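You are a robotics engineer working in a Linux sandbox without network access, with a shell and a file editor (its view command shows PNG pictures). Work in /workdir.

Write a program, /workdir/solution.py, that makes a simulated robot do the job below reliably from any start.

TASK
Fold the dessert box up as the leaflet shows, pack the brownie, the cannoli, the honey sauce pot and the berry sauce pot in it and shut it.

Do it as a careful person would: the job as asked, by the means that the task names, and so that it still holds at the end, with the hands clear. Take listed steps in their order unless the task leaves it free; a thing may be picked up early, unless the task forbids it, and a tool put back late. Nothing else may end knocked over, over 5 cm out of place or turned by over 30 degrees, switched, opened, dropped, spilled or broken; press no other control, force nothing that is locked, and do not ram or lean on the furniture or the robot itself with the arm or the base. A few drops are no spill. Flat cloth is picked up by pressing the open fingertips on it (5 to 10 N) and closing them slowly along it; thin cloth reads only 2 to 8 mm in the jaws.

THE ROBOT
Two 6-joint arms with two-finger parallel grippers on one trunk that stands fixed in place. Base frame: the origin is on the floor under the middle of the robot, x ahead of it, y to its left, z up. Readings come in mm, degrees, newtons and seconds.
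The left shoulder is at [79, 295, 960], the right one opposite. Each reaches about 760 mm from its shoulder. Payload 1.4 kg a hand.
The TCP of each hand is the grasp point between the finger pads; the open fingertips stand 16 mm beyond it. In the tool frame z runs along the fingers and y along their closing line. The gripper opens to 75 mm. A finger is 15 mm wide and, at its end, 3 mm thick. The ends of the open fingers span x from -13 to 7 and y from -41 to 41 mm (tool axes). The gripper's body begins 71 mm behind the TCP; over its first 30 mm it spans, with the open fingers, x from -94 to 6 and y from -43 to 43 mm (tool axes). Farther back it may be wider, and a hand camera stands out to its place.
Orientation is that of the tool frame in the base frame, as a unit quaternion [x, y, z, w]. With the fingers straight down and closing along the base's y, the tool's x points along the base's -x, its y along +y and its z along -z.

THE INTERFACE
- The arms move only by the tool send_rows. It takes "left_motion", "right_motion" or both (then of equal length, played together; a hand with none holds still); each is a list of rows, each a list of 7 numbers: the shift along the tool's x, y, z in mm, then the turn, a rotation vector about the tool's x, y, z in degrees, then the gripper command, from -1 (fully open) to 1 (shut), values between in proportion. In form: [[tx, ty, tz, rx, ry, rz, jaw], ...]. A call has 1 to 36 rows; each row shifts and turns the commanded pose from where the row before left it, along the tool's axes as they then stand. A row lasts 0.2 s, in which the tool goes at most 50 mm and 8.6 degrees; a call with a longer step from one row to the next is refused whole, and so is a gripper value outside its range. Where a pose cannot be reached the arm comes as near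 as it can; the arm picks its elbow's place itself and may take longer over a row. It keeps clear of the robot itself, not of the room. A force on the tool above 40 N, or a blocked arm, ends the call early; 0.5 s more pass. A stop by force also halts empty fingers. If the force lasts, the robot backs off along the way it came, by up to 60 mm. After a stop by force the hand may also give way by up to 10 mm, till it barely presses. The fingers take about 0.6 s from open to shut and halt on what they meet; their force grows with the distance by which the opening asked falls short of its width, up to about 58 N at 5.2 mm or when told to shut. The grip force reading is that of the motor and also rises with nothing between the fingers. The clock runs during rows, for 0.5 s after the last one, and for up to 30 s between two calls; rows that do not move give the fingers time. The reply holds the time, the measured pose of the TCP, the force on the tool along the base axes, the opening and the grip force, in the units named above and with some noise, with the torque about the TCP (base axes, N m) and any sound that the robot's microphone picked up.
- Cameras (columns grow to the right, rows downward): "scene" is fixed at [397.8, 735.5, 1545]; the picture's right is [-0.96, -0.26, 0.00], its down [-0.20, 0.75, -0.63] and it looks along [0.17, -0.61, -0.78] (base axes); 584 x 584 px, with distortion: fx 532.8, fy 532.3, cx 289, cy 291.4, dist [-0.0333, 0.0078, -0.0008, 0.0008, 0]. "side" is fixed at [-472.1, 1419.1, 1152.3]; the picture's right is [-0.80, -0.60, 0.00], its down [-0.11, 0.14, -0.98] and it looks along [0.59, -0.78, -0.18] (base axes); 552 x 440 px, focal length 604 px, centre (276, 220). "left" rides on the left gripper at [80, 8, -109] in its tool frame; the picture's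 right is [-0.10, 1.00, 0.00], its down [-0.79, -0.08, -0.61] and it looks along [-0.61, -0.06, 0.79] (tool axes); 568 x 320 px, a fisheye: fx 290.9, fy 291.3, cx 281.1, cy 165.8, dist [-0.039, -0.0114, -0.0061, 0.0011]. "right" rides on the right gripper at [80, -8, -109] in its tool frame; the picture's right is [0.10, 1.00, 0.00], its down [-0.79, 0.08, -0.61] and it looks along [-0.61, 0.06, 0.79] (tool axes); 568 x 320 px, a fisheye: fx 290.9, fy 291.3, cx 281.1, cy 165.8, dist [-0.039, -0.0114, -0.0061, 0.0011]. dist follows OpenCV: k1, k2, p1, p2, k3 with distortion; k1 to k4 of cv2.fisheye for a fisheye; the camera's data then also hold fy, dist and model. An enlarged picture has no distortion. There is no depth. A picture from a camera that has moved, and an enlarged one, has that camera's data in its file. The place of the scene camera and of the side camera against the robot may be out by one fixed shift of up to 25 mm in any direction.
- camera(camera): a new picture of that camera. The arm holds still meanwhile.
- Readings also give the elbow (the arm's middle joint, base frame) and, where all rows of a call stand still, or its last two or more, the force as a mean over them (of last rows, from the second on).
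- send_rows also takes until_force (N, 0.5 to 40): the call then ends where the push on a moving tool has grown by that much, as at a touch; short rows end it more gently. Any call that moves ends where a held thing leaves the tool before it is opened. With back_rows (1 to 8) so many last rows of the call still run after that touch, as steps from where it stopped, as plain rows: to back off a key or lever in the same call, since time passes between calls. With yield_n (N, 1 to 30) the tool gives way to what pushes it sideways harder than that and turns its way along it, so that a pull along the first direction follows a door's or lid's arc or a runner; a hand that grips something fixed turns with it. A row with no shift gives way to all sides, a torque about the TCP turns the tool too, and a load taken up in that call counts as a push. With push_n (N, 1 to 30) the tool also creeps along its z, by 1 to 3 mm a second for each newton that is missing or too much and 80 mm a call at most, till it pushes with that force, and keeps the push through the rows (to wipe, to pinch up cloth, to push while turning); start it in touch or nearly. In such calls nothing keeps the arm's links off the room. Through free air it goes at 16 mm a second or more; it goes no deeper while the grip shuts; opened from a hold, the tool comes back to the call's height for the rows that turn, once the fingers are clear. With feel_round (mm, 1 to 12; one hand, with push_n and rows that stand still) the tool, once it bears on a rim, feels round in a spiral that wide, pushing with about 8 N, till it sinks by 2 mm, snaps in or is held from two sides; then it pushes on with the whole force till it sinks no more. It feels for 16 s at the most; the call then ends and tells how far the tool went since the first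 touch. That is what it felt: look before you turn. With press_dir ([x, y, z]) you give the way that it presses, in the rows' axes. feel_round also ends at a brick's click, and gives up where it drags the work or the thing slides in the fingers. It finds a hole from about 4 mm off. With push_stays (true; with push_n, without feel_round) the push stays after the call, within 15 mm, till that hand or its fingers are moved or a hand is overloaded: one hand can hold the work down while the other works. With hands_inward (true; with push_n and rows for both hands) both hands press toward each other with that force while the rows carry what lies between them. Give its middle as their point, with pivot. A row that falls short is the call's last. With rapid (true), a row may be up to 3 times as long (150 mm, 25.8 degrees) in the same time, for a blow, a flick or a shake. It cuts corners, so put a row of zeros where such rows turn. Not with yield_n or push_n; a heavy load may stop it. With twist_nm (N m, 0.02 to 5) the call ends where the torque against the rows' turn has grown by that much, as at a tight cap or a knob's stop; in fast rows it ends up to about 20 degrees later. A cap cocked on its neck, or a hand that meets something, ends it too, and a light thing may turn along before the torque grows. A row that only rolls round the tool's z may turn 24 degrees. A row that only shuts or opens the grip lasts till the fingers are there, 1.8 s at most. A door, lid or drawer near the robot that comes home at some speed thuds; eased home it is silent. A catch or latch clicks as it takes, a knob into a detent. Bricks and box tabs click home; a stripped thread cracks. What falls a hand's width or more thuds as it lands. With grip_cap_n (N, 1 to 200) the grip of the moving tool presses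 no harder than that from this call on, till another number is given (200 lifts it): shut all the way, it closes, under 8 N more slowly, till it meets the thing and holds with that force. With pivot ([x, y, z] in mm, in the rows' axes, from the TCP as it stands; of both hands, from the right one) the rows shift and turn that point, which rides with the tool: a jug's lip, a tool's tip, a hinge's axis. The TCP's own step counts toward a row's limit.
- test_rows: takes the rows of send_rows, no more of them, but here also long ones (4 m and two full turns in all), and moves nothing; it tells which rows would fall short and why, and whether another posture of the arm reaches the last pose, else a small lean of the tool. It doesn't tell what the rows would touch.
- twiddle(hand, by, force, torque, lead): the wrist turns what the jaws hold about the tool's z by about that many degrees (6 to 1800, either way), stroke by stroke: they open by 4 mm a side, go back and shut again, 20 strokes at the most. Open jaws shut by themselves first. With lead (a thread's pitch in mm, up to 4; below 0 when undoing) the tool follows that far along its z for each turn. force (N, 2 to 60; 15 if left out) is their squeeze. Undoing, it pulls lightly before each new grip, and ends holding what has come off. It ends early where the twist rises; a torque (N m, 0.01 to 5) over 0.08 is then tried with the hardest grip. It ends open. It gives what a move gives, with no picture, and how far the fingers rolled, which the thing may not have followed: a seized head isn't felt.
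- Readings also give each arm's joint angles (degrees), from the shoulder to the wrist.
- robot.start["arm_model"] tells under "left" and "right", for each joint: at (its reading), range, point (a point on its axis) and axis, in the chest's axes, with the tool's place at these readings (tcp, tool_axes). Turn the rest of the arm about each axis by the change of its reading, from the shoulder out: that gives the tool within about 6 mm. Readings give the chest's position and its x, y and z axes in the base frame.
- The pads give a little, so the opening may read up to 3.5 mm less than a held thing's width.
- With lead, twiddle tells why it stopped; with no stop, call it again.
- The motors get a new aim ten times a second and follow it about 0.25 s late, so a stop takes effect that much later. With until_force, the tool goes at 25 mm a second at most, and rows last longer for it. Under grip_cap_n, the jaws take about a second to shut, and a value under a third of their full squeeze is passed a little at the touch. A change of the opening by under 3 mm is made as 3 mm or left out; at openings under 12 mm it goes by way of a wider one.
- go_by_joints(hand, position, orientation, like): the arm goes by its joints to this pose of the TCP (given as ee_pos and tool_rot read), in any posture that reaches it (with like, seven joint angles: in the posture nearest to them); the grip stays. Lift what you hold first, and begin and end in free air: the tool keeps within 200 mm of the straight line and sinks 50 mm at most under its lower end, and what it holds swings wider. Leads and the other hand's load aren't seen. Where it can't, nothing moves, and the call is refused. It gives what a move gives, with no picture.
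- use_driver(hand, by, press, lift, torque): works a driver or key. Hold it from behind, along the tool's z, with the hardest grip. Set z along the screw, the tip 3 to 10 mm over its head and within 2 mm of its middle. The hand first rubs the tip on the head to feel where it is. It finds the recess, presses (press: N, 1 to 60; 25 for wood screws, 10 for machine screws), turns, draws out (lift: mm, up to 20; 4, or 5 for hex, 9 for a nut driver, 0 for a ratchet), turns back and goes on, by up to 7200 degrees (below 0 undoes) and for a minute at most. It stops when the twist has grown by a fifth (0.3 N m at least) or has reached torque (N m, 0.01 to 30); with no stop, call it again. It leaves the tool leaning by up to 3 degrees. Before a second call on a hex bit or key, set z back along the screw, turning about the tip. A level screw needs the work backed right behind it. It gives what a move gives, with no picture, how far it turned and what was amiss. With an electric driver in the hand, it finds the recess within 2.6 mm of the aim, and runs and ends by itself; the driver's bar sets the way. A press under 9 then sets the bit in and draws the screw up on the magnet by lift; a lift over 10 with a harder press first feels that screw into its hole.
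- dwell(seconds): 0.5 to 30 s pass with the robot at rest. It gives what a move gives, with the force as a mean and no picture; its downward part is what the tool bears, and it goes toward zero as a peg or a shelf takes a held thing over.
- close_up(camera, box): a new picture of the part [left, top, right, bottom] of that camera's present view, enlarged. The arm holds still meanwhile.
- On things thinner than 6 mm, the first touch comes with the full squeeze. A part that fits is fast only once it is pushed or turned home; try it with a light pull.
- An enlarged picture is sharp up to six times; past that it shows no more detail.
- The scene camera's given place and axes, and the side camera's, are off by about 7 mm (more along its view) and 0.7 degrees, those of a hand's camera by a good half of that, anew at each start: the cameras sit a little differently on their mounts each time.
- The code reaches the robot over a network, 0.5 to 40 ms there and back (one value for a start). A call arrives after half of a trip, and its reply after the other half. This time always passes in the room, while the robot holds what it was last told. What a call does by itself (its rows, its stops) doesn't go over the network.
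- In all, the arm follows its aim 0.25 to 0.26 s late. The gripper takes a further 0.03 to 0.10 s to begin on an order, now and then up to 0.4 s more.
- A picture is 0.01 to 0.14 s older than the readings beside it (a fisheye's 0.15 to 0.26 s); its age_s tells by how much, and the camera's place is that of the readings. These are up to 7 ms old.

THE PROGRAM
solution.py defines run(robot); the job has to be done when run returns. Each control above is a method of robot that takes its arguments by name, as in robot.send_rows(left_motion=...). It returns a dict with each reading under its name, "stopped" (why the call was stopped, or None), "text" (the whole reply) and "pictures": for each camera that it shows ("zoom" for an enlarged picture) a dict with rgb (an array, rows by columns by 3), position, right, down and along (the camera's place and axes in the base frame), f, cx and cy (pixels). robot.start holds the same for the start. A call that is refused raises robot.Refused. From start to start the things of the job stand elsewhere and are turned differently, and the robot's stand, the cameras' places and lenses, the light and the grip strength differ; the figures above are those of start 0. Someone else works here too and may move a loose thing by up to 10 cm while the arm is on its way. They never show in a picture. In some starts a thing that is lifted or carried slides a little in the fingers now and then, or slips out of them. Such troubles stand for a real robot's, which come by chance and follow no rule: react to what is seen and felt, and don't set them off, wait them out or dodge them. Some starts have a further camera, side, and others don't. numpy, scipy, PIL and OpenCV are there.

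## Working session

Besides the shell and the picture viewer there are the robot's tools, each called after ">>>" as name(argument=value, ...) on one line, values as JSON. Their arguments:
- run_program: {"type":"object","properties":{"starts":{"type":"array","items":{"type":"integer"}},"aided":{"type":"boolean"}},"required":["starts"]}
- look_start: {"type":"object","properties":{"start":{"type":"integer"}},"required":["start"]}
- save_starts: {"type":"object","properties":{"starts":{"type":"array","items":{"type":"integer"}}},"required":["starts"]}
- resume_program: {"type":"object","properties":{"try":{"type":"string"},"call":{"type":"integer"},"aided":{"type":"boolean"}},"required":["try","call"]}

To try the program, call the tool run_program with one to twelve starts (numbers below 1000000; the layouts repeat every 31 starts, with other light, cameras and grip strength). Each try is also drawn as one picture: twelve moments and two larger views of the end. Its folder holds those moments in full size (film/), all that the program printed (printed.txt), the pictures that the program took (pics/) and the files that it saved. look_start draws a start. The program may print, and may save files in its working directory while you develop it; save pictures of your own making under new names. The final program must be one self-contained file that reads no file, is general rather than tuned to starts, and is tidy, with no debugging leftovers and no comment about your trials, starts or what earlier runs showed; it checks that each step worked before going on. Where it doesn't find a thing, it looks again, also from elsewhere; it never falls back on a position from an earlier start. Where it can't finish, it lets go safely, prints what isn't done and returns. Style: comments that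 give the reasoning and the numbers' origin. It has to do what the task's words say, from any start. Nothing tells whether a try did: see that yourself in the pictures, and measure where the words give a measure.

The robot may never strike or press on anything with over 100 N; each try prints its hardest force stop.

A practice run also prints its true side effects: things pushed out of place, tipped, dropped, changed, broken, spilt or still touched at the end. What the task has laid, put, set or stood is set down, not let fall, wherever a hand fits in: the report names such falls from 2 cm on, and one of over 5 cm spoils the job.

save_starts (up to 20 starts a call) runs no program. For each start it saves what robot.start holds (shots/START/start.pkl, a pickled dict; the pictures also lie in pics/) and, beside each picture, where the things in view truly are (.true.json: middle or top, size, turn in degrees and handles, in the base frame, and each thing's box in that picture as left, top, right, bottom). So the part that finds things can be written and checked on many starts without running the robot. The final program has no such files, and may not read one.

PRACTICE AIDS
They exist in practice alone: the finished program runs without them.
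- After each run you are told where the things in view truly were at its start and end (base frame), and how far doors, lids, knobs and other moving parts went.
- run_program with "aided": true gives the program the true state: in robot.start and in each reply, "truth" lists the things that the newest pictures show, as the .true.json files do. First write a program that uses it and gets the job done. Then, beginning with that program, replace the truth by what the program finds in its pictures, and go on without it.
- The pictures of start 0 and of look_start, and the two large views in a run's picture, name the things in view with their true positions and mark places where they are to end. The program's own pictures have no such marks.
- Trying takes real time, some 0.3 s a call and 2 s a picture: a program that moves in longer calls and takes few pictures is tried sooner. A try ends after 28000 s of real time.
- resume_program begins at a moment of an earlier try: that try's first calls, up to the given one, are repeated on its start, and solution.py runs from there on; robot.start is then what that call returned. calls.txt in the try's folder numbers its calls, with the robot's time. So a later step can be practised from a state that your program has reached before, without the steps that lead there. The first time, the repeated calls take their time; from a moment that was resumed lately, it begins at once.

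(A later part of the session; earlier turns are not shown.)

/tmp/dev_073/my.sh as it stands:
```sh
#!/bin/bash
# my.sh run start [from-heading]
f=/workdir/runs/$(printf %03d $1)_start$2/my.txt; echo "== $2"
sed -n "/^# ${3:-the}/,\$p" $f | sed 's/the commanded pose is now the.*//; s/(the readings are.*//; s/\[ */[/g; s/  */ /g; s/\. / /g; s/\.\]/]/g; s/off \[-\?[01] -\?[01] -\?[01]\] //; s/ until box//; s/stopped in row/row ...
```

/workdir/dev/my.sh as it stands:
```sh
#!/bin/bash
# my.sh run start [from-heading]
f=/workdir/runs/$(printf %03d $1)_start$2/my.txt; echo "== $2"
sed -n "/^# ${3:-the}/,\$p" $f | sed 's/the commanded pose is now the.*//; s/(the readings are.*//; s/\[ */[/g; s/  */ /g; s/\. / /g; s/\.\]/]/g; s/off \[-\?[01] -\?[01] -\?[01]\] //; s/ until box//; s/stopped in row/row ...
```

```bash
cd /workdir; W=120 dev/my.sh 74 115 "finding" | head -20; W=120 dev/my.sh 74 93 "finding" | head -20;  W=130 dev/my.sh 74 120 "packing the berry"
```

```text
== 115
# finding the blank
trying again: the pictures of the blank disagree
STOPPED it did not take in 6 tries
== 93
# finding the blank
found [485 248.8 8.7] T [1.3 -4.9 -0.3] edge 340.0 ['scene', 'side'] cpu 4
 3 attempt (484,249,8) off(0,1,0) call 36 t65
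# the front wall
 [raise_front -1]
trying again: the finger has slipped off the edge of the card
 5 attempt (512,244,7) off(28,-5,-2) F=0 call 48 t83
 [raise_front -16]
trying again: the finger has slipped off the edge of the card
 7 attempt (509,244,7) off(-2,-1,0) F=0 call 60 t100
 [raise_front -15]
trying again: the finger has slipped off the edge of the card
 9 attempt (503,245,7) off(-7,2,0) F=1 call 72 t118
 [raise_front -12]
 !! 80 curl row 3 (left hand): the force on the tool passed its limit at 40 N 
 11 attempt (509,246,6) off(6,1,0) F=1 call 84 t132
 [raise_front -17]
trying again: the finger has slipped off the edge of the card
 13 attempt (505,248,6) off(-4,2,0) F=1 call 97 t148
== 120
# packing the berry sauce pot
 spot 49 berry right 0.94 [-7 -5 0] 
 spot 50 berry right 0.92 [-8 -5 0] 
 51 attempt (423,76,1) off(0,0,0) call 468 t772
# the left wing
 53 arrange (425,78,2) off(1,2,1) 
 54 attempt (416,81,8) off(-9,3,6) lw=30 h1 call 496 t814
 55 attempt (421,79,5) off(5,-2,-3) lw=100 h1 call 516 t845
# the right wing
 56 release (422,81,6) off(1,1,1) rw=20[0] 
 58 arrange (441,40,7) off(21,-39,2) rw=5 h1 WIDE 
 !! 545 fold_wing row 3 (left hand): the held thing left the tool; 
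trying again: the box has slipped out of the hand
 59 attempt (352,-75,-1) off(-90,-116,-9) ERR(-62,-124,-10) lid=19[2] rw=40[25] h2 WIDE lead0 call 566 t938
 site (435,110,-20) 10/143 n27
 60 approach (369,-70,9) off(17,5,11) ERR(-45,-119,0) lid=38[2] rw=40[25] WIDE lead-0
trying again: the box has been moved
 61 attempt (368,-66,9) off(-1,4,0) ERR(-46,-114,0) lid=52[2] rw=35[25] h2 WIDE lead-1 call 582 t980
 site (435,110,-20) -9/138 n60
 [bring -4]
 62 approach (353,-97,6) off(-15,-31,-3) ERR(-64,-6,0) lid=55[2] tuck=57 lw=93[102] WIDE lead0
trying again: the box has been moved
 63 attempt (287,-171,0) off(-66,-74,-6) ERR(-136,-80,-6) lid=35[2] tuck=69[60] lw=74[102] rw=35[25] h2 WIDE lead-0 call 598 t1027
 site (435,110,-20) -8/143 n60
 [bring -33]
trying again: no posture keeps clear
 64 attempt (285,-187,1) off(-2,-17,2) ERR(-138,-97,-4) lid=33[2] lw=68[102] rw=15[25] h2 WIDE lead2 call 610 t1063
 site (435,110,-20) -5/143 n60
 [bring -33]
trying again: no posture keeps clear
 65 attempt (286,-189,2) off(1,-2,1) ERR(-137,-99,-3) lid=37[2] lw=67[102] rw=15[25] h2 WIDE lead0 call 621 t1097
 site (435,110,-20) -6/143 n60
 [bring -4]
 66 approach (287,-176,3) off(1,13,1) ERR(-137,-86,-2) lid=32[2] WIDE lead-1
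trying again: the pinch on the front wall is 0 mm wide
 67 attempt (363,-123,7) off(78,66,5) ERR(-60,-33,2) lid=55[2] lw=84[102] rw=15[25] h2 WIDE lead-1 call 640 t1155
STOPPED it did not take in 6 tries
```

```bash
cd /workdir; ls dev; wc -l dev/c*.py; ls runs | tail -15
```

```text
base.py
c0_core.py
c1_box.py
c2_flat.py
c2_gfit.py
c3_plan.py
c4_paths.py
c4_wares.py
c5_see.py
c6_job.py
ck
ck_old
ckj.py
cl.py
dbg.py
ds.py
edit.py
env.py
ev.py
ev2.sh
evs.py
evv.py
evw.py
fake.py
hist.py
kin.py
lay.py
lf.py
lg.py
lock
my.sh
old
p1.py
rect.py
replay.py
rl.py
rolls.py
rolls2.py
under.py
wings.py
   476 dev/c0_core.py
   107 dev/c1_box.py
   149 dev/c2_flat.py
   192 dev/c2_gfit.py
   221 dev/c3_plan.py
   271 dev/c4_paths.py
    96 dev/c4_wares.py
   186 dev/c5_see.py
   665 dev/c6_job.py
    11 dev/ckj.py
    19 dev/cl.py
  2393 total
073_start83
073_start85
073_start88
074_start100
074_start102
074_start115
074_start117
074_start118
074_start120
074_start121
074_start122
074_start123
074_start93
074_start98
074_start99
```

```bash
cd /workdir; cat dev/c6_job.py
```

```text
# ---------------------------------------------------------------- the job

# Where the arms reach the box best (x, y, yaw), from scanning their joints' room over the table.
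# The search for a place begins there.
FOR_BACK = 385, 146, 50
FOR_FLAP = {'right': (420, 215, -4), 'left': (410, 90, 10)}
FOR_ROLL = {'right': (410, 130, 5), 'left': (410, 90, 10)}
FOR_PACKING = 415, 70, 15
FOR_WING = {'right': (435, 110, -20), 'left': (410, 90, 10)}
FOR_SHUTTING = 435, 110, -20


class Job(Looker):

    def __init__(self, robot):
        super().__init__(robot)
        self.packed, self.way_back = set(), []
        self.tries = {}     # of each step: the options and places tried so far
        self.snagged = 0    # how often a side flap has caught on a wing of the lid

    # ------------------------------------------------------------ trying, and trying again

    def attempt(self, action, creases):
        """Do something, then look at the creases that it may have changed."""
        self.options, self.places = self.tries.setdefault(repr(action), ([], []))
        try:
            action()
            if self.grip and self.grip.arm.width < 1:
                raise Failed('the box has slipped out of the hand')
        except Failed as why:
            print('trying again:', why)
            self.free_hands()
        if self.table:
            self.sense(creases)
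            self.places.append(self.box.place)

    def until(self, done, action, *creases, tries=6):
        for count in range(tries + 1):
            if done(count):
                return
            if count < tries:
                self.attempt(action, creases)
        raise Failed('it did not take in %d tries' % tries)

    def folds(self, crease, least):
        """The pictures give an angle to a few degrees, so each further try earns some benefit of doubt."""
        return lambda count: self.box.angles[crease] >= least - 2 * max(count - 1, 0)

    def expect(self, angles):
        self.box = self.box.folded(angles)

    def free_hands(self):
        """Put back what is being carried, and draw back each hand that does not hold the box."""
        if self.grip and self.grip.arm.width < 1:
            self.grip = None
        for arm in self.arms if self.table else []:
            try:
                if len(arm.load):
                    self.travel(arm, self.way_back[0])
                    self.move({arm: self.way_back[1:]}, 60)
                near = resting(arm).to_box(self.box) < 20 or arm.pose()[0][2] < TABLE + 60
                if near and not (self.grip and self.grip.arm is arm):
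                    self.let_go(arm, min(75, arm.width + 20) if arm.width > 1 else 0)
            except Failed as why:
                print('drawing back:', why)
            arm.load = arm.load[:0]
        if self.grip and self.box.tip(self.grip.arm)[2] > self.grip.height + 25:      # it has the box tipped
            self.move({self.grip.arm: [self.grip.pose(self.box, 90, 3)]}, 60, persist=True)

    def best(self, plan):
        if plan.score < -25:
            raise Failed('no posture keeps clear')
        self.options += map(repr, plan.option if isinstance(plan.option, list) else [plan.option])
        return plan.option

    def beside(self, arm):
        return resting(self.other(arm))

    # ------------------------------------------------------------ holding and sliding the box

    def take(self, grip):
        arm, (above, around, shut) = grip.arm, grip.approach(self.box)
        self.options.append(repr(grip))
        self.park(self.other(arm))
        self.approach(arm, above)
        self.move({arm: [around]}, 120)
        self.settle(arm, 4)
        self.move({arm: [shut]}, 60, wait=3, grip_cap_n=200)
        if not (1 < arm.width < 7 if grip.wall == 'front' else 6 < arm.width < 15):
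            raise Failed('the pinch on the %s wall is %.0f mm wide' % (grip.wall, arm.width))
        self.grip = grip
        self.move({arm: [grip.pose(self.box, min(90, self.box.angles['front'] + 24), 3), grip.pose(self.box, 90, 4)]}, 100)
        self.expect({'front': 90})

    def release(self):
        """Let go of the box. A front wall that will spring back is first eased part of the way."""
        grip, self.grip, loose = self.grip, None, not self.locked
        if grip:
            def path(angle):
                return [grip.pose(self.box, angle, 3), drawn_back(grip.pose(self.box, angle), 50)]
            eased = loose and grip.height > 10 and self.choose(grip.arm, [(0, 65), (6, 78), (12, 90)], path).option
            self.move({grip.arm: path(eased)[:1] if eased else [grip.pose(self.box)]}, 100)
            self.let_go(grip.arm, 50 if loose else 38)
            self.expect({'front': 50 if loose else 90})
            self.sense(['front'] if loose else [])

    def carry(self, way):
        grip = self.grip
        self.park(self.other(grip.arm))
        if grip.arm.lost:
            self.regain(grip.arm)
        self.move({grip.arm: [grip.pose(box, 90, 1) for box in way]}, 100, wait=1, grip_cap_n=200)
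        self.box = way[-1].folded({'front': 90})

    def plan_fetch(self, options, way):
        """The best of these grips of one hand for sliding the box along a way."""
        def path(grip):
            return ((grip.approach(self.box) if grip is not self.grip else []) + [grip.pose(box) for box in way[::2]]
                    + [drawn_back(grip.pose(way[-1]), 50)])
        arm, from_lid = options[0][1].arm, partial(self.box.distance, names=UPPER)
        return self.choose(arm, [(price + max(crowding(arm, step, from_lid) for step in grip.approach(self.box)), grip)
                                 for price, grip in options], path)

    def bring(self, place):
        """Slide the box to a place with whichever hand can, and let go. A wrist turns only so far,
        so a long way may take several grips."""
        for _ in range(4):
            if np.abs(place - self.box.place).max() < 1:
                break
            whole = self.route(place)

            def best_leg(choices):
                plans = [(self.plan_fetch(options, way), way) for way in (whole, whole[:7], whole[:5], whole[:3]) for options in choices]
                return max(plans, key=lambda pair: min(pair[0].score, 5) + pair[0].score / 10 + 3 * len(pair[1]))
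            plan, way = best_leg([[(0, self.grip)]]) if self.grip else (None, None)
            if not plan or plan.score < -20:
                self.release()
                plan, way = best_leg([grips(arm, 'front') for arm in self.arms])
                self.take(self.best(plan))
            self.carry(way)
            self.release()
            if way is whole:
                break
        self.release()

    def arrange(self, liked, work, holder=None, wall='front', angle=90):
        """Get the box to a place where `work(box, beside)` finds a good plan. There it is pressed
        on the table by the holder's pinch, or left to stand."""
        kept = self.grip if self.grip and (self.grip.arm, self.grip.wall) == (holder, wall) else None

        def rate(box):
            def held(grip):
                return [grip.pose(box, 90, 20)] + ([] if kept else [grip.approach(box)[1], grip.pose(box, lift=55)])
            if kept:
                hold = self.choose(holder, [(0, kept)], held)
                return min(hold.score, work(box, hold.sweep).score) if hold.score > -30 else hold.score, kept
            plan = work(box, None)
            if not holder or plan.score < -30:
                return plan.score, None
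            boxes = [box, box.folded({'lid': 8})] if self.packed else [box]     # its wings take the lid forward
            hold = self.choose(holder, grips(holder, wall), held, plan.sweep, boxes, UPPER)
            return min(plan.score, hold.score), hold.option
        place, grip = self.site(np.array(liked), rate)
        if not holder:
            return self.bring(place)
        if not kept:
            self.release()
            if self.plan_fetch([(0, grip)], self.route(place)).score < 0:
                self.bring(place)
            self.take(grip)
        far = np.abs(place - self.box.place).max() > 1
        if far:
            self.carry(self.route(place))
        if far or not kept or abs(self.box.angles['front'] - angle) > 5 or not holder.force.any():
            self.move({holder: [grip.pose(self.box, angle, 19)]}, 60, wait=1)
            self.expect({'front': angle})
            self.sense()

    # ------------------------------------------------------------ front wall and back wall

    def plan_stroke(self, arm, box, out, thumbs, tops):
        """Far from its base, the wrist rolls the hand less far."""
        options = [(i + abs(along) / 5 + 1.5 * (tops[0] - top), (np.array(thumb), top, (side, along)))
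                   for i, thumb in enumerate(thumbs) for top in tops for side in (1, -1) for along in (0, -10, 10, -20, 20)]
        return self.choose(arm, options, lambda o: stroke_path(box, out, *o))

    def curl(self, arm, out, option, squeezes, closed):
        """Raise a panel that lies flat, stroke by stroke: squeeze its edge, roll the hand, open and
        roll back. The squeeze begins light, so that the card does not buckle or slide."""
        box, (thumb, top, posture) = self.box, option
        at = partial(stroke, box, out, posture)
        self.approach(arm, at(thumb + 45 * Z, DIP, 75))
        aim = thumb.copy()
        for height in (14, 4):
            self.move({arm: [at(aim + height * Z, DIP, 75)]}, 70)
            aim[:2] -= 0.8 * (box.tip(arm, -out) - thumb)[:2]
        self.move({arm: [at(aim, DIP, 75, 4), at(aim, DIP, 75, 21)]}, 40)
        thumb = np.array([*box.tip(arm, -out)[:2], CARD])
        for count, squeeze in enumerate(squeezes):
            press = 21 if squeeze < 20 else 17      # with a hard squeeze's share, the robot would feel 40 N
            self.move({arm: [at(thumb, DIP, arm.width - 5, press, 0)]}, 60, wait=4, grip_cap_n=squeeze)
            if arm.width > closed:
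                self.move({arm: [at(thumb, top, arm.width, press, 0)]}, 65, wait=2)
            if arm.width < 22 and count == 0 and box.angles['front' if out[0] < 0 else 'flap'] < 20:
                raise Failed('the finger has slipped off the edge of the card')
            if arm.width < closed or count + 1 == len(squeezes):
                return partial(at, thumb)
            # The opening thumb bumps down, so the hand eases off first.
            self.move({arm: [at(thumb, top, arm.width, 13, 0), at(thumb, top, arm.width, 13, 75),
                             at(thumb, DIP, min(75, arm.width + 12), 15, 75)]}, 85)

    def raise_front(self):
        """Curl the front wall up till the jaws pinch it; it stays at about 46 degrees."""
        thumbs = [(-60, y, CARD) for y in (55, 35, -40)]
        plans = {arm: self.plan_stroke(arm, self.box, -X, thumbs, (38, 34, 31)) for arm in self.arms}
        arm = max(self.arms, key=lambda arm: plans[arm].score + 3 * arm.side)
        thumb, _, (side, along) = option = self.best(plans[arm])
        self.curl(arm, -X, option, (13, 14, 20, 20, 20, 24, 24), 10)
        if not 1 < arm.width < 10:
            raise Failed('the front wall has not come up')
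        self.grip = Grip(arm, 'front', side, -along, thumb[1], 4)
        self.box = self.grip.locate(self.box).folded({'front': 90})
        self.move({arm: [self.grip.pose(self.box, 90, 6)]}, 60, wait=2, grip_cap_n=40)

    def plan_flap(self, box):
        return self.plan_stroke(self.left, box, X, [(246, 40, CARD), (246, 10, CARD)], [48])

    def plan_back(self, box):
        """Plans of the left hand for swinging and bending the back wall, and of the right for holding."""
        towards = azimuth(box([20, -190, 0]) - self.right.points[0]) - box.place[2]
        options = [(i + tilt / 20 + abs(aside) / 35, (point, towards + aside, tilt, roll))
                   for i, point in enumerate([(20, -190), (20, -215), (45, -205), (-15, -185)])
                   for tilt, aside in [*product((15, 28), (0, -35, 35)), (40, 0), (50, 0)] for roll in (0, -45, 45, -90, 90)]
        hold = partial(self.choose, self.right, options, partial(hold_path, box), panels=UPPER + ['back'],
                       boxes=[box.folded({'back': a, 'flap': 65}) for a in range(80, 161, 16)])
        roughly = follow(self.right, hold_path(box, ((20, -200), towards, 35, 0)))
        beside = roughly and Sweep(self.right, roughly)
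        leans = (0, -10, 10, -20, 20, -30)
        swing = self.choose(self.left, [(abs(a) / 10, (k, a)) for k in (1, -1) for a in leans],
                            lambda o: sum(swing_parts(box, o), [])[1::2], beside)
        over = self.choose(self.left, [(abs(a) / 10 + abs(t - 10) / 10, (k, a, t)) for k in (1, -1) for a in leans for t in (10, 0, 20)],
                           lambda o: ends(over_parts(box.folded({'back': 45}), o))[:-1], beside)
        work = together(swing, over)
        return work, hold(work.sweep) if work.score > -30 else work

    def arrange_for_back(self):
        def work(box, _):
            plans = [self.plan_flap(box)] if box.angles['flap'] < 50 else []
            if not plans or plans[0].score > -30:
                plans += self.plan_back(box)
            plan = min(plans, key=lambda plan: plan.score)
            return plan._replace(score=plan.score - max(372 - box.p[0], 0) / 1.5)      # a folded arm presses badly
        self.arrange(FOR_BACK, work)

    def raise_flap(self):
        """The back wall has no free edge to take it by, so the tuck flap is creased now, as a handle."""
        self.arrange_for_back()
        arm = self.left
        at = self.curl(arm, X, self.best(self.plan_flap(self.box)), (13, 13, 14, 14, 16, 18), 22)
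        self.dwell(3)
        self.move({arm: [at(48, arm.width, 21, 60), at(20, 60, 12), at(10, 60)]}, 100)
        p, R = arm.true(arm.goal)[:2]
        self.move({arm: [(p + 85 * Z, R, 70)]}, 150)
        self.expect({'flap': 66})

    def raise_back(self):
        """The right hand holds the blank down by its side flap; the left bends the back wall to 160."""
        self.arrange_for_back()
        left, right, box = *self.arms, self.box
        work, hold = self.plan_back(box)
        (swing, over), (above, press) = self.best(work), hold_path(box, self.best(hold))
        self.approach(right, above)
        self.move({right: [(press[0] + 14 * Z, press[1], 0)]}, 120)
        p = press[0] - 0.8 * (right.pose()[0] - press[0]) * [1, 1, 0]      # make up for what the soft joints missed
        self.move({right: [(p, press[1], 0), (p, *press[1:])]}, 50)
        if box.angles['back'] < 30:
            above, around, pinch, up, down = swing_parts(box, swing)
            self.travel(left, above[0])
            self.move({left: around}, 100)
            self.move({left: pinch}, 60, wait=3, grip_cap_n=200)
            if not 1 < left.width < 7:
                raise Failed('the pinch has missed the tuck flap')
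            self.move({left: up}, 150)
            self.dwell(3)
< truncated lines 287-384 >
...'the jaws are %.0f mm wide on the double wall' % arm.width)
        p, R = arm.pose()
        on = partial(palm, self.box, arm, arm.side * self.box.local(p + R @ [6, 0, -45])[1])
        self.move({arm: [on(4, -4, 0)]}, 45, grip_cap_n=cap)
        # The tabs are over their slots only while the jaws are shut, but then the pads' friction
        # takes up much of the push. So the jaws also open a little and shut again under the load.
        for more, gap, wait in ((0, 0, 3), (4, 0, 3), (3, 13, 2), (4, 0, 6)):
            if self.clicks < 2:
                self.bear(arm, on(force + more, -4, gap), wait)
        if self.clicks >= 2:        # the inner wall goes down its last millimetre only when it is let go
            self.bear(arm, on(force - 2, -4, 15), 3)
        return on

    def roll_side(self, arm):
        """Roll the inner wall down and lock it; that takes about 25 N."""
        self.arrange(FOR_ROLL[arm.name], partial(self.plan_roll, arm), *self.holder(arm), 90 if self.locked else 94)
        parts = roll_parts(self.box, arm, self.best(self.plan_roll(arm, self.box, self.beside(arm))))
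        self.travel(arm, parts[0][0])
        self.move({arm: parts[1]}, 120, grip_cap_n=200)
        self.push(arm, parts[2:4], 120, 12)
        self.move({arm: parts[4]}, 50, persist=True)
        try:
            for force, cap in ((23, 8), (25, 12), (27, 8)):
                on = self.press_side(arm, parts[5], force, cap)
                if self.clicks >= 2:
                    break
            p, R = on(0, 0, 34)[:2]
            self.move({arm: [on(0, 0, 34, 5), (p - 85 * R[:, 2] + 15 * Z, R, 34)]}, 150)
        finally:
            if self.clicks >= 2:
                self.locked.add(arm.name)
                self.expect({arm.name + ' ' + part: 90 for part in ('outer', 'top', 'inner', 'front ear', 'back ear')})
                self.expect({'front': 90, 'back': 89})

    def fold_side(self, arm):
        """An ear that stands out by more than 15 degrees wedges the side flap down."""
        name, self.clicks = arm.name, 0
        outer, ears = name + ' outer', {wall: '%s %s ear' % (name, wall) for wall in ('back', 'front')}

        def lifted():
            angles = self.box.angles
            return angles[outer] > 28 and angles[outer] + angles[name + ' top'] + angles[name + ' inner'] > 75
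        if self.box.angles['lid'] > (3 if self.locked else 8):      # its wing would catch the side flap
            self.attempt(partial(self.lean_lid, arm), ['lid'] if self.locked else ['back', 'lid'])
        for _ in range(14):
            out = [wall for wall, ear in ears.items() if self.box.angles[ear] < 75]
            if lifted():
                self.attempt(partial(self.roll_side, arm), [outer])
            elif out:
                self.attempt(partial(self.fold_ear, arm, out[0]), [ears[out[0]]])
            else:
                self.attempt(partial(self.lift_side, arm), [outer])
                if not lifted():
                    self.sense(list(ears.values()))
            if name in self.locked:
                return
        raise Failed('the %s wall has not locked' % name)

    # ------------------------------------------------------------ packing

    def plan_lean(self, arm, box, beside):
        options = [(abs(towards - 55) / 10 + abs(tilt - 65) / 10, (-arm.side * towards, tilt, roll))
                   for towards in (55, 45, 65) for tilt in (65, 55, 75) for roll in (0, 30, -30)]
        return self.choose(arm, options, lambda o: ends(lean_parts(box, arm, not self.locked, o)), beside,
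                           [box.folded({'lid': -32})], [arm.name + ' top', arm.name + ' wing', 'flap'])

    def lean_lid(self, arm):
        self.arrange(FOR_FLAP[arm.name], partial(self.plan_lean, arm), *self.holder(arm))
        parts = lean_parts(self.box, arm, not self.locked, self.best(self.plan_lean(arm, self.box, self.beside(arm))))
        self.travel(arm, parts[0][0])
        self.move({arm: parts[1]}, 120)
        self.push(arm, parts[2:5], 80, 8)
        self.dwell(5)
        self.move({arm: parts[5]}, 120)
        self.expect({'lid': -14} if self.locked else {'back': 78, 'lid': 0})

    def make_room(self):
        """The tuck flap hangs over the box, in the way of the wrist; so the lid is leant back for packing."""
        for _ in range(2):
            if self.box.angles['lid'] > -9:
                self.attempt(partial(self.lean_lid, self.left), ['lid'])

    def plan_packing(self, box, _):
        plans = []
        for name in WARES.keys() - self.packed:
            plans += [self.choose(self.right, [(0, 15)], lambda tilt: pack_path(box, name, tilt, WARES[name].width + 10), None, [box], UPPER),
                      self.plan_pick(name, *self.wares[name], box)]
        return min(plans, key=lambda plan: plan.score)

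    def plan_pick(self, name, foot, yaw, box):
        """Tilted much as the thing will be set down. The cannoli's long side and a side of the
        brownie lie along `heading`."""
        arm, away = self.right, azimuth(foot - self.right.points[0])
        if name == 'cannoli':
            options = [(abs(lean + 16) / 5 + abs(tilt - 12) / 10, (heading, tilt, lean))
                       for heading in (yaw, yaw + 180) for lean in (-8, -16, -24, -30) for tilt in (0, 12, 24)]
        elif name == 'brownie':
            options = [(abs(tilt - 32) / 4, (yaw + 90 * k, tilt, 0)) for k in range(4) for tilt in (24, 32, 40)]
        else:
            options = [(abs(tilt - 17) / 4 + abs(aside) / 30, (away + aside, tilt, 0))
                       for aside in (0, -30, 30, -60, 60, -90, 90) for tilt in (7, 17, 27, 35)]
        others = [ware_balls(other, *self.wares[other]) for other in WARES.keys() - self.packed - {name}]
        for balls in others:
            options = [(price + crowding(arm, clasp(foot, *o, WARES[name].gap), lambda p: (cdist(p, balls[:, :3]) - balls[:, 3]).min(1)), o)
                       for price, o in options]
        return self.choose(arm, options, lambda o: [clasp(foot + up * Z, *o, 70) for up in (75, 0)], None, [box], things=False)

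    def pick(self, name):
        """Take a thing up, having seen it twice on the way down; returns the hand's tilt."""
        arm, ware, gap = self.right, WARES[name], WARES[name].gap
        option, planned = self.best(self.plan_pick(name, *self.wares[name], self.box)), self.wares[name][1]

        def at(up, gap):
            foot, heading = self.wares[name]
            return clasp(foot + up * Z, option[0] + (heading - planned + 45) % 90 - 45, *option[1:], gap)
        self.park(self.left)
        self.travel(arm, drawn_back(at(0, gap), 85))
        for back in (85, 45):
            self.move({arm: [drawn_back(at(0, gap), back)]}, 100, wait=1)
            if not self.spot(name, self.look(arm), self.wares[name][0], 22):
                raise Failed('the %s is not where it was' % name)
        self.move({arm: [at(24, gap)]}, 100)
        self.settle(arm)
        self.move({arm: [at(4, gap)]}, 60)
        self.settle(arm)
        self.move({arm: [at(0, gap)]}, 30)
        self.move({arm: [at(0, 0)]}, wait=9, grip_cap_n=ware.squeeze)
        if not ware.width - 9 < arm.width < ware.width + 9:
            raise Failed('the jaws are %.0f mm wide on the %s' % (arm.width, name))
        arm.load = ware_balls(name, -17 * Z, 0)
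        self.way_back = [at(80, 0), at(0, 0)]
        self.move({arm: self.way_back[:1]}, 100)
        return option[1]

    def pack(self, name):
        """Before the first thing, and after a try that failed, the things are sought anew."""
        arm, ware = self.right, WARES[name]
        if self.places or not self.packed:
            self.release()
            self.find(WARES.keys() - self.packed)
            self.arrange(FOR_PACKING, self.plan_packing)
        try:
            tilt = self.pick(name)
            width, (above, *way, low, down) = arm.width, pack_path(self.box, name, tilt, 0)
            self.travel(arm, above)
            self.settle(arm)
            if arm.width < ware.width - 9:
                raise Failed('the %s has slipped out' % name)
        except Failed as why:
            if len(arm.load) and ('left the tool' in str(why) or arm.width < ware.width - 9):
                arm.load = arm.load[:0]
                if (np.abs(self.box.tip(arm)[:2]) < (45, 75)).all():
                    print('the %s has slipped out over the box' % name)
                    self.packed.add(name)
            raise
        self.packed.add(name)       # from here on, it can only come down in the box
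        try:
            for path, speed in ((way, 80), ([low], 50)):
                self.move({arm: path}, speed)
                self.settle(arm)
            self.move({arm: [down, (down[0] - 2 * Z, *down[1:])]}, 25, wait=1)
        except Failed as why:
            print('setting the %s down: %s' % (name, why))
        arm.load, (p, R) = arm.load[:0], arm.true(arm.goal)[:2]
        self.move({arm: [(p + up * Z, R, width + 11) for up in (0.5, 1, 1.5, 2)]}, 25, wait=1)
        higher = [step for step in [(down[0] + 25 * Z, down[1]), *way] if step[0][2] > p[2] + 10]
        self.move({arm: [(p, R, width + 11) for p, R, *_ in higher + [above]]}, 90)

    # ------------------------------------------------------------ the lid

    def plan_wing(self, arm, box, beside):
        options = [(abs(tilt - 70) / 8 + 45 - most, (tilt, most)) for tilt in (70, 62, 78) for most in (45, 37, 29)]
        return self.choose(arm, options, lambda o: ends(wing_parts(box, arm, o)), beside, [box], ['flap'])

    def fold_wing(self, arm):
        self.arrange(FOR_WING[arm.name], partial(self.plan_wing, arm), *self.holder(arm))
        option = self.best(self.plan_wing(arm, self.box, self.beside(arm)))
        aside, behind, *push, pinch, hold, away = wing_parts(self.box, arm, option)
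        self.travel(arm, aside[0])
        self.move({arm: behind}, 120)
        self.settle(arm, 3)
        self.push(arm, push, 100, 9)
        self.move({arm: pinch}, 80, wait=3, grip_cap_n=200)
        self.move({arm: hold}, 60)
        self.dwell(6)
        self.move({arm: away}, 120)
        self.expect({arm.name + ' wing': 102, 'lid': 0})

    def plan_lower(self, box):
        return self.choose(self.left, [(abs(a + 30) / 10, a) for a in (-15, -30, -45)], lambda a: ends(lower_parts(box, a)))

    def plan_shut(self, box):
        """Plans of the left hand for the flap, and of the right for backing the box."""
        work = self.choose(self.left, [(abs(a + 20) / 10, (k, a)) for k in (1, -1) for a in (-15, -30)], lambda o: ends(shut_parts(box, o)))
        if work.score < -30:
            return work, work
        options = [(abs(towards - 105) / 15 + abs(tilt - 45) / 15 + abs(roll + 45) / 45, (towards, tilt, roll))
                   for towards in (90, 75, 105) for tilt in (30, 45, 60) for roll in (0, 45, -45)]
        return work, self.choose(self.right, options, lambda o: [back_stop(box, o, 25, up=38), back_stop(box, o, 15), back_stop(box, o, 0, 5)],
                                 Sweep(self.left, work.sweep.steps[1:10]), [box], ['lid', 'right wing', 'right outer'])

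    def arrange_for_lid(self):
        def work(box, _):
            plans = [self.plan_lower(box)] if box.angles['lid'] < 28 else []
            return min(plans + list(self.plan_shut(box.folded({'lid': max(38, box.angles['lid'])}))), key=lambda plan: plan.score)
        self.arrange(FOR_SHUTTING, work)

    def lower_lid(self):
        self.arrange_for_lid()
        arm = self.left
        above, over, down, away = lower_parts(self.box, self.best(self.plan_lower(self.box)))
        self.park(self.right)
        self.approach(arm, above[0])
        self.move({arm: over}, 100)
        self.settle(arm, 3)
        self.move({arm: down}, 60)
        self.dwell(4)
        self.move({arm: away}, 80)
        self.expect({'lid': 38, 'flap': 68})

    def shut_lid(self):
        left, right, box = *self.arms, self.box
        work, stop = self.plan_shut(box)
        parts, behind = shut_parts(box, self.best(work)), partial(back_stop, box, self.best(stop))
        self.approach(right, behind(25, up=38))
        self.move({right: [behind(15)]}, 100)
        self.settle(right, 3)
        self.move({right: [behind(4)]}, 50)
        self.travel(left, parts[0][0])
        self.move({left: parts[1]}, 100)
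        self.settle(left)
        onward, extra = box.R @ rot(-Y, 62) @ X, np.zeros(6)
        for part, force in zip(parts[2:9], (0.5, 2.5, 5, 5, 5, 5, 5)):
            self.move({left: [(*step[:3], step[3] + extra) for step in part], right: [behind(0, force)]}, 50, wait=1)
            extra[:3] += 0.6 * onward * (left.missing() @ onward)
        self.move({left: parts[9], right: [behind(), behind(12)]}, 50)
        self.move({left: parts[10]}, 50)
        self.dwell(5)
        self.move({left: parts[11]}, 80)
        self.move({right: [behind(25, up=38)]}, 100)
        self.expect({'lid': 90, 'flap': 90, 'left wing': 92, 'right wing': 92})

    # ------------------------------------------------------------ all of it

    def steps(self):
        """What is to be done, in order: each as its name and a function."""
        step = partial(partial, self.until)
        yield 'finding the blank', step(lambda _: self.table, self.look_round)
        yield 'the front wall', step(self.folds('front', 38), self.raise_front, 'front')
        yield 'the tuck flap', step(self.folds('flap', 52), self.raise_flap, 'flap')
        yield 'the back wall', step(self.folds('back', 88), self.raise_back, 'back', 'left back ear', 'right back ear')
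        for arm in self.arms[::-1]:
            yield 'the %s wall' % arm.name, partial(self.fold_side, arm)
        yield 'leaning the lid back', self.make_room
        for name in WARES:
            yield 'packing the ' + name, step(lambda _, name=name: name in self.packed, partial(self.pack, name))
        for arm in self.arms:
            yield 'the %s wing' % arm.name, step(self.folds(arm.name + ' wing', 94), partial(self.fold_wing, arm), arm.name + ' wing')
        yield 'lowering the lid', step(self.folds('lid', 28), self.lower_lid, 'lid')
        yield 'shutting the lid', step(self.folds('lid', 85), self.shut_lid, 'lid', 'flap')

    def finish(self):
        """Let go of everything and take the hands away."""
        for action in (self.release, self.free_hands, partial(self.park, self.left), partial(self.park, self.right)):
            try:
                action()
            except (Failed, self.robot.Refused) as why:
                print('taking the hands away:', why)


def run(robot):
    job = Job(robot)
    steps = list(job.steps())
    for i, (name, step) in enumerate(steps):
        try:
            step()
        except (Failed, robot.Refused) as why:
            print('Stopped (%s). Not done: %s.' % (why, ', '.join(name for name, _ in steps[i:])))
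            break
    else:
        print('The box is folded, packed and shut.')
    job.finish()
```

```bash
cd /workdir; sed -n 285,386p dev/c6_job.py
```

```text
            self.move({left: up}, 150)
            self.dwell(3)
            self.move({left: down}, 170)
            self.let_go(left, 60, 75)
            self.expect({'back': 44, 'flap': 62})
            self.sense(['back', 'flap'])
        parts = over_parts(self.box, over)
        self.travel(left, parts[0][0])
        self.move({left: parts[1] + parts[2]}, 150)
        self.push(left, parts[3:9], 120, 19)
        self.dwell(6)       # sets it at about 88; beyond 90, its ears and the lid's wings get in the way
        self.move({left: parts[9]}, 150)
        self.let_go(right, 0, 60)
        self.expect({'back': 97, 'left back ear': -42, 'right back ear': -42})

    # ------------------------------------------------------------ the side walls

    def holder(self, arm):
        """The hand and the wall that hold the box while this arm works on its own side."""
        return self.other(arm), 'front' if arm is self.right else 'right'

    def plan_ear(self, arm, wall, box, beside):
        if wall == 'front':
            options = [(abs(roll) / 30 + abs(last + 80) / 10, (-65, last, tilt, roll, roll + more))
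                       for roll in (0, 30, -30, 60) for more in (30, 0) for tilt in (25, 35) for last in (-80, -60)]
        else:
            options = enumerate([(-80, -20, 50, 90, 90), (-80, -20, 58, 90, 60), (-80, -35, 58, 90, 90), (-80, -20, 50, 90, 60),
                                 (-80, 0, 50, 90, 30), (-65, -20, 50, 90, 60)])
        box = box.folded({'front': 85})
        return self.choose(arm, options, lambda o: ends(ear_parts(box, arm, wall, o))[:-2], beside, [box], UPPER + ['back'])

    def plan_sweep(self, arm, box, beside):
        options = [(abs(abs(a) - 10) / 10, (k, a)) for k in (1, -1) for a in (0, 10, -10, 20, -20, 30, -30)]

        def path(option):
            parts = sweep_parts(box, arm, option)
            return [parts[1][0]] + ends(parts)[:-1]
        return self.choose(arm, options, path, beside, [box.folded({'back': 88})], UPPER)

    def arrange_for_flap(self, arm, angle):
        def work(box, beside):
            plans = [self.plan_sweep(arm, box, beside)]
            for wall in ('back', 'front'):
                if plans[-1].score > -30 and box.angles['%s %s ear' % (arm.name, wall)] < 75:
                    plans.append(self.plan_ear(arm, wall, box, beside))
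            return together(*plans)
        self.arrange(FOR_FLAP[arm.name], work, *self.holder(arm), angle)

    def fold_ear(self, arm, wall):
        """A loose front wall is held at 85 meanwhile: upright, its ear would wedge on the side flap."""
        self.arrange_for_flap(arm, 90 if self.locked else 85)
        above, behind, *push, away = ear_parts(self.box, arm, wall, self.best(self.plan_ear(arm, wall, self.box, self.beside(arm))))
        self.travel(arm, above[0])
        self.move({arm: behind}, 150)
        self.settle(arm, 4)
        self.push(arm, push, 100, 5)
        self.dwell(9)
        self.move({arm: away}, 200)
        self.expect({'%s %s ear' % (arm.name, wall): 92})

    def lift_side(self, arm):
        """The holder tips the box, so that a fingertip gets under the side flap. A loose front wall
        leans out at first, which lifts its ear off the flap; then its edge stops the flap upright."""
        self.arrange_for_flap(arm, 91 if self.locked else 85)
        grip, box, leant = self.grip, self.box, 91 if self.locked else 80
        option, before = self.best(self.plan_sweep(arm, box, self.beside(arm))), grip.locate(box).place
        parts = sweep_parts(box, arm, option)
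        self.travel(arm, parts[0][0])
        self.move({grip.arm: [grip.pose(box, 91, lift=lift) for lift in (0, 25, 55)]}, 80)
        self.move({arm: parts[1]}, 70, persist=True)
        self.move({grip.arm: [grip.pose(box, 91, lift=25), grip.pose(box, leant, 2), grip.pose(box, leant, 19)], arm: parts[2]}, 70, wait=1)
        self.box = box.at(box.place + grip.locate(box).place - before)
        parts = sweep_parts(self.box, arm, option)
        self.push(arm, parts[3:5], 120, 6)
        held_back = np.linalg.norm(arm.true(arm.goal)[0] - arm.pose()[0])
        self.move({grip.arm: [grip.pose(box, 91, 19)]}, 100)
        if held_back > 13 and self.snagged < 2:     # it is about 3 otherwise
            self.snagged += 1
            self.move({arm: [parts[3][0], parts[2][0], parts[0][0]]}, 150)
            self.expect({arm.name + ' outer': 25, 'front': 91})
            self.lean_lid(arm)
            raise Failed('the side flap has caught on the wing')
        self.push(arm, parts[5:8], 120, 10)
        self.dwell(3)
        self.move({arm: parts[8]}, 170)
        self.expect({'front': 90, arm.name + ' outer': 48, arm.name + ' top': 52, arm.name + ' inner': 6})

    def plan_roll(self, arm, box, beside):
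        options = [(abs(a - 35) / 8 + abs(t - 30) / 10 + abs(x) / 10, (a, t, x)) for a in (35, 45) for t in (20, 30, 40) for x in (0, -10)]
        return self.choose(arm, options, lambda o: ends(roll_parts(box, arm, o)) + [palm(box, arm, 95, 24, -6, 9)],
                           beside, [box.folded({'back': 90})], UPPER)

    def press_side(self, arm, squeeze, force, cap):
        """Shut the jaws on the double wall and press on its fold till both tabs have clicked home."""
        for _ in range(4):      # the tabs scrape over the floor; lifting a little between squeezes frees them
            self.move({arm: squeeze}, 60, wait=3, persist=True, grip_cap_n=200)
            if arm.width < 11.5:
                break
        if not 6 < arm.width < 11.5:
            raise Failed('the jaws are %.0f mm wide on the double wall' % arm.width)
        p, R = arm.pose()
        on = partial(palm, self.box, arm, arm.side * self.box.local(p + R @ [6, 0, -45])[1])
```

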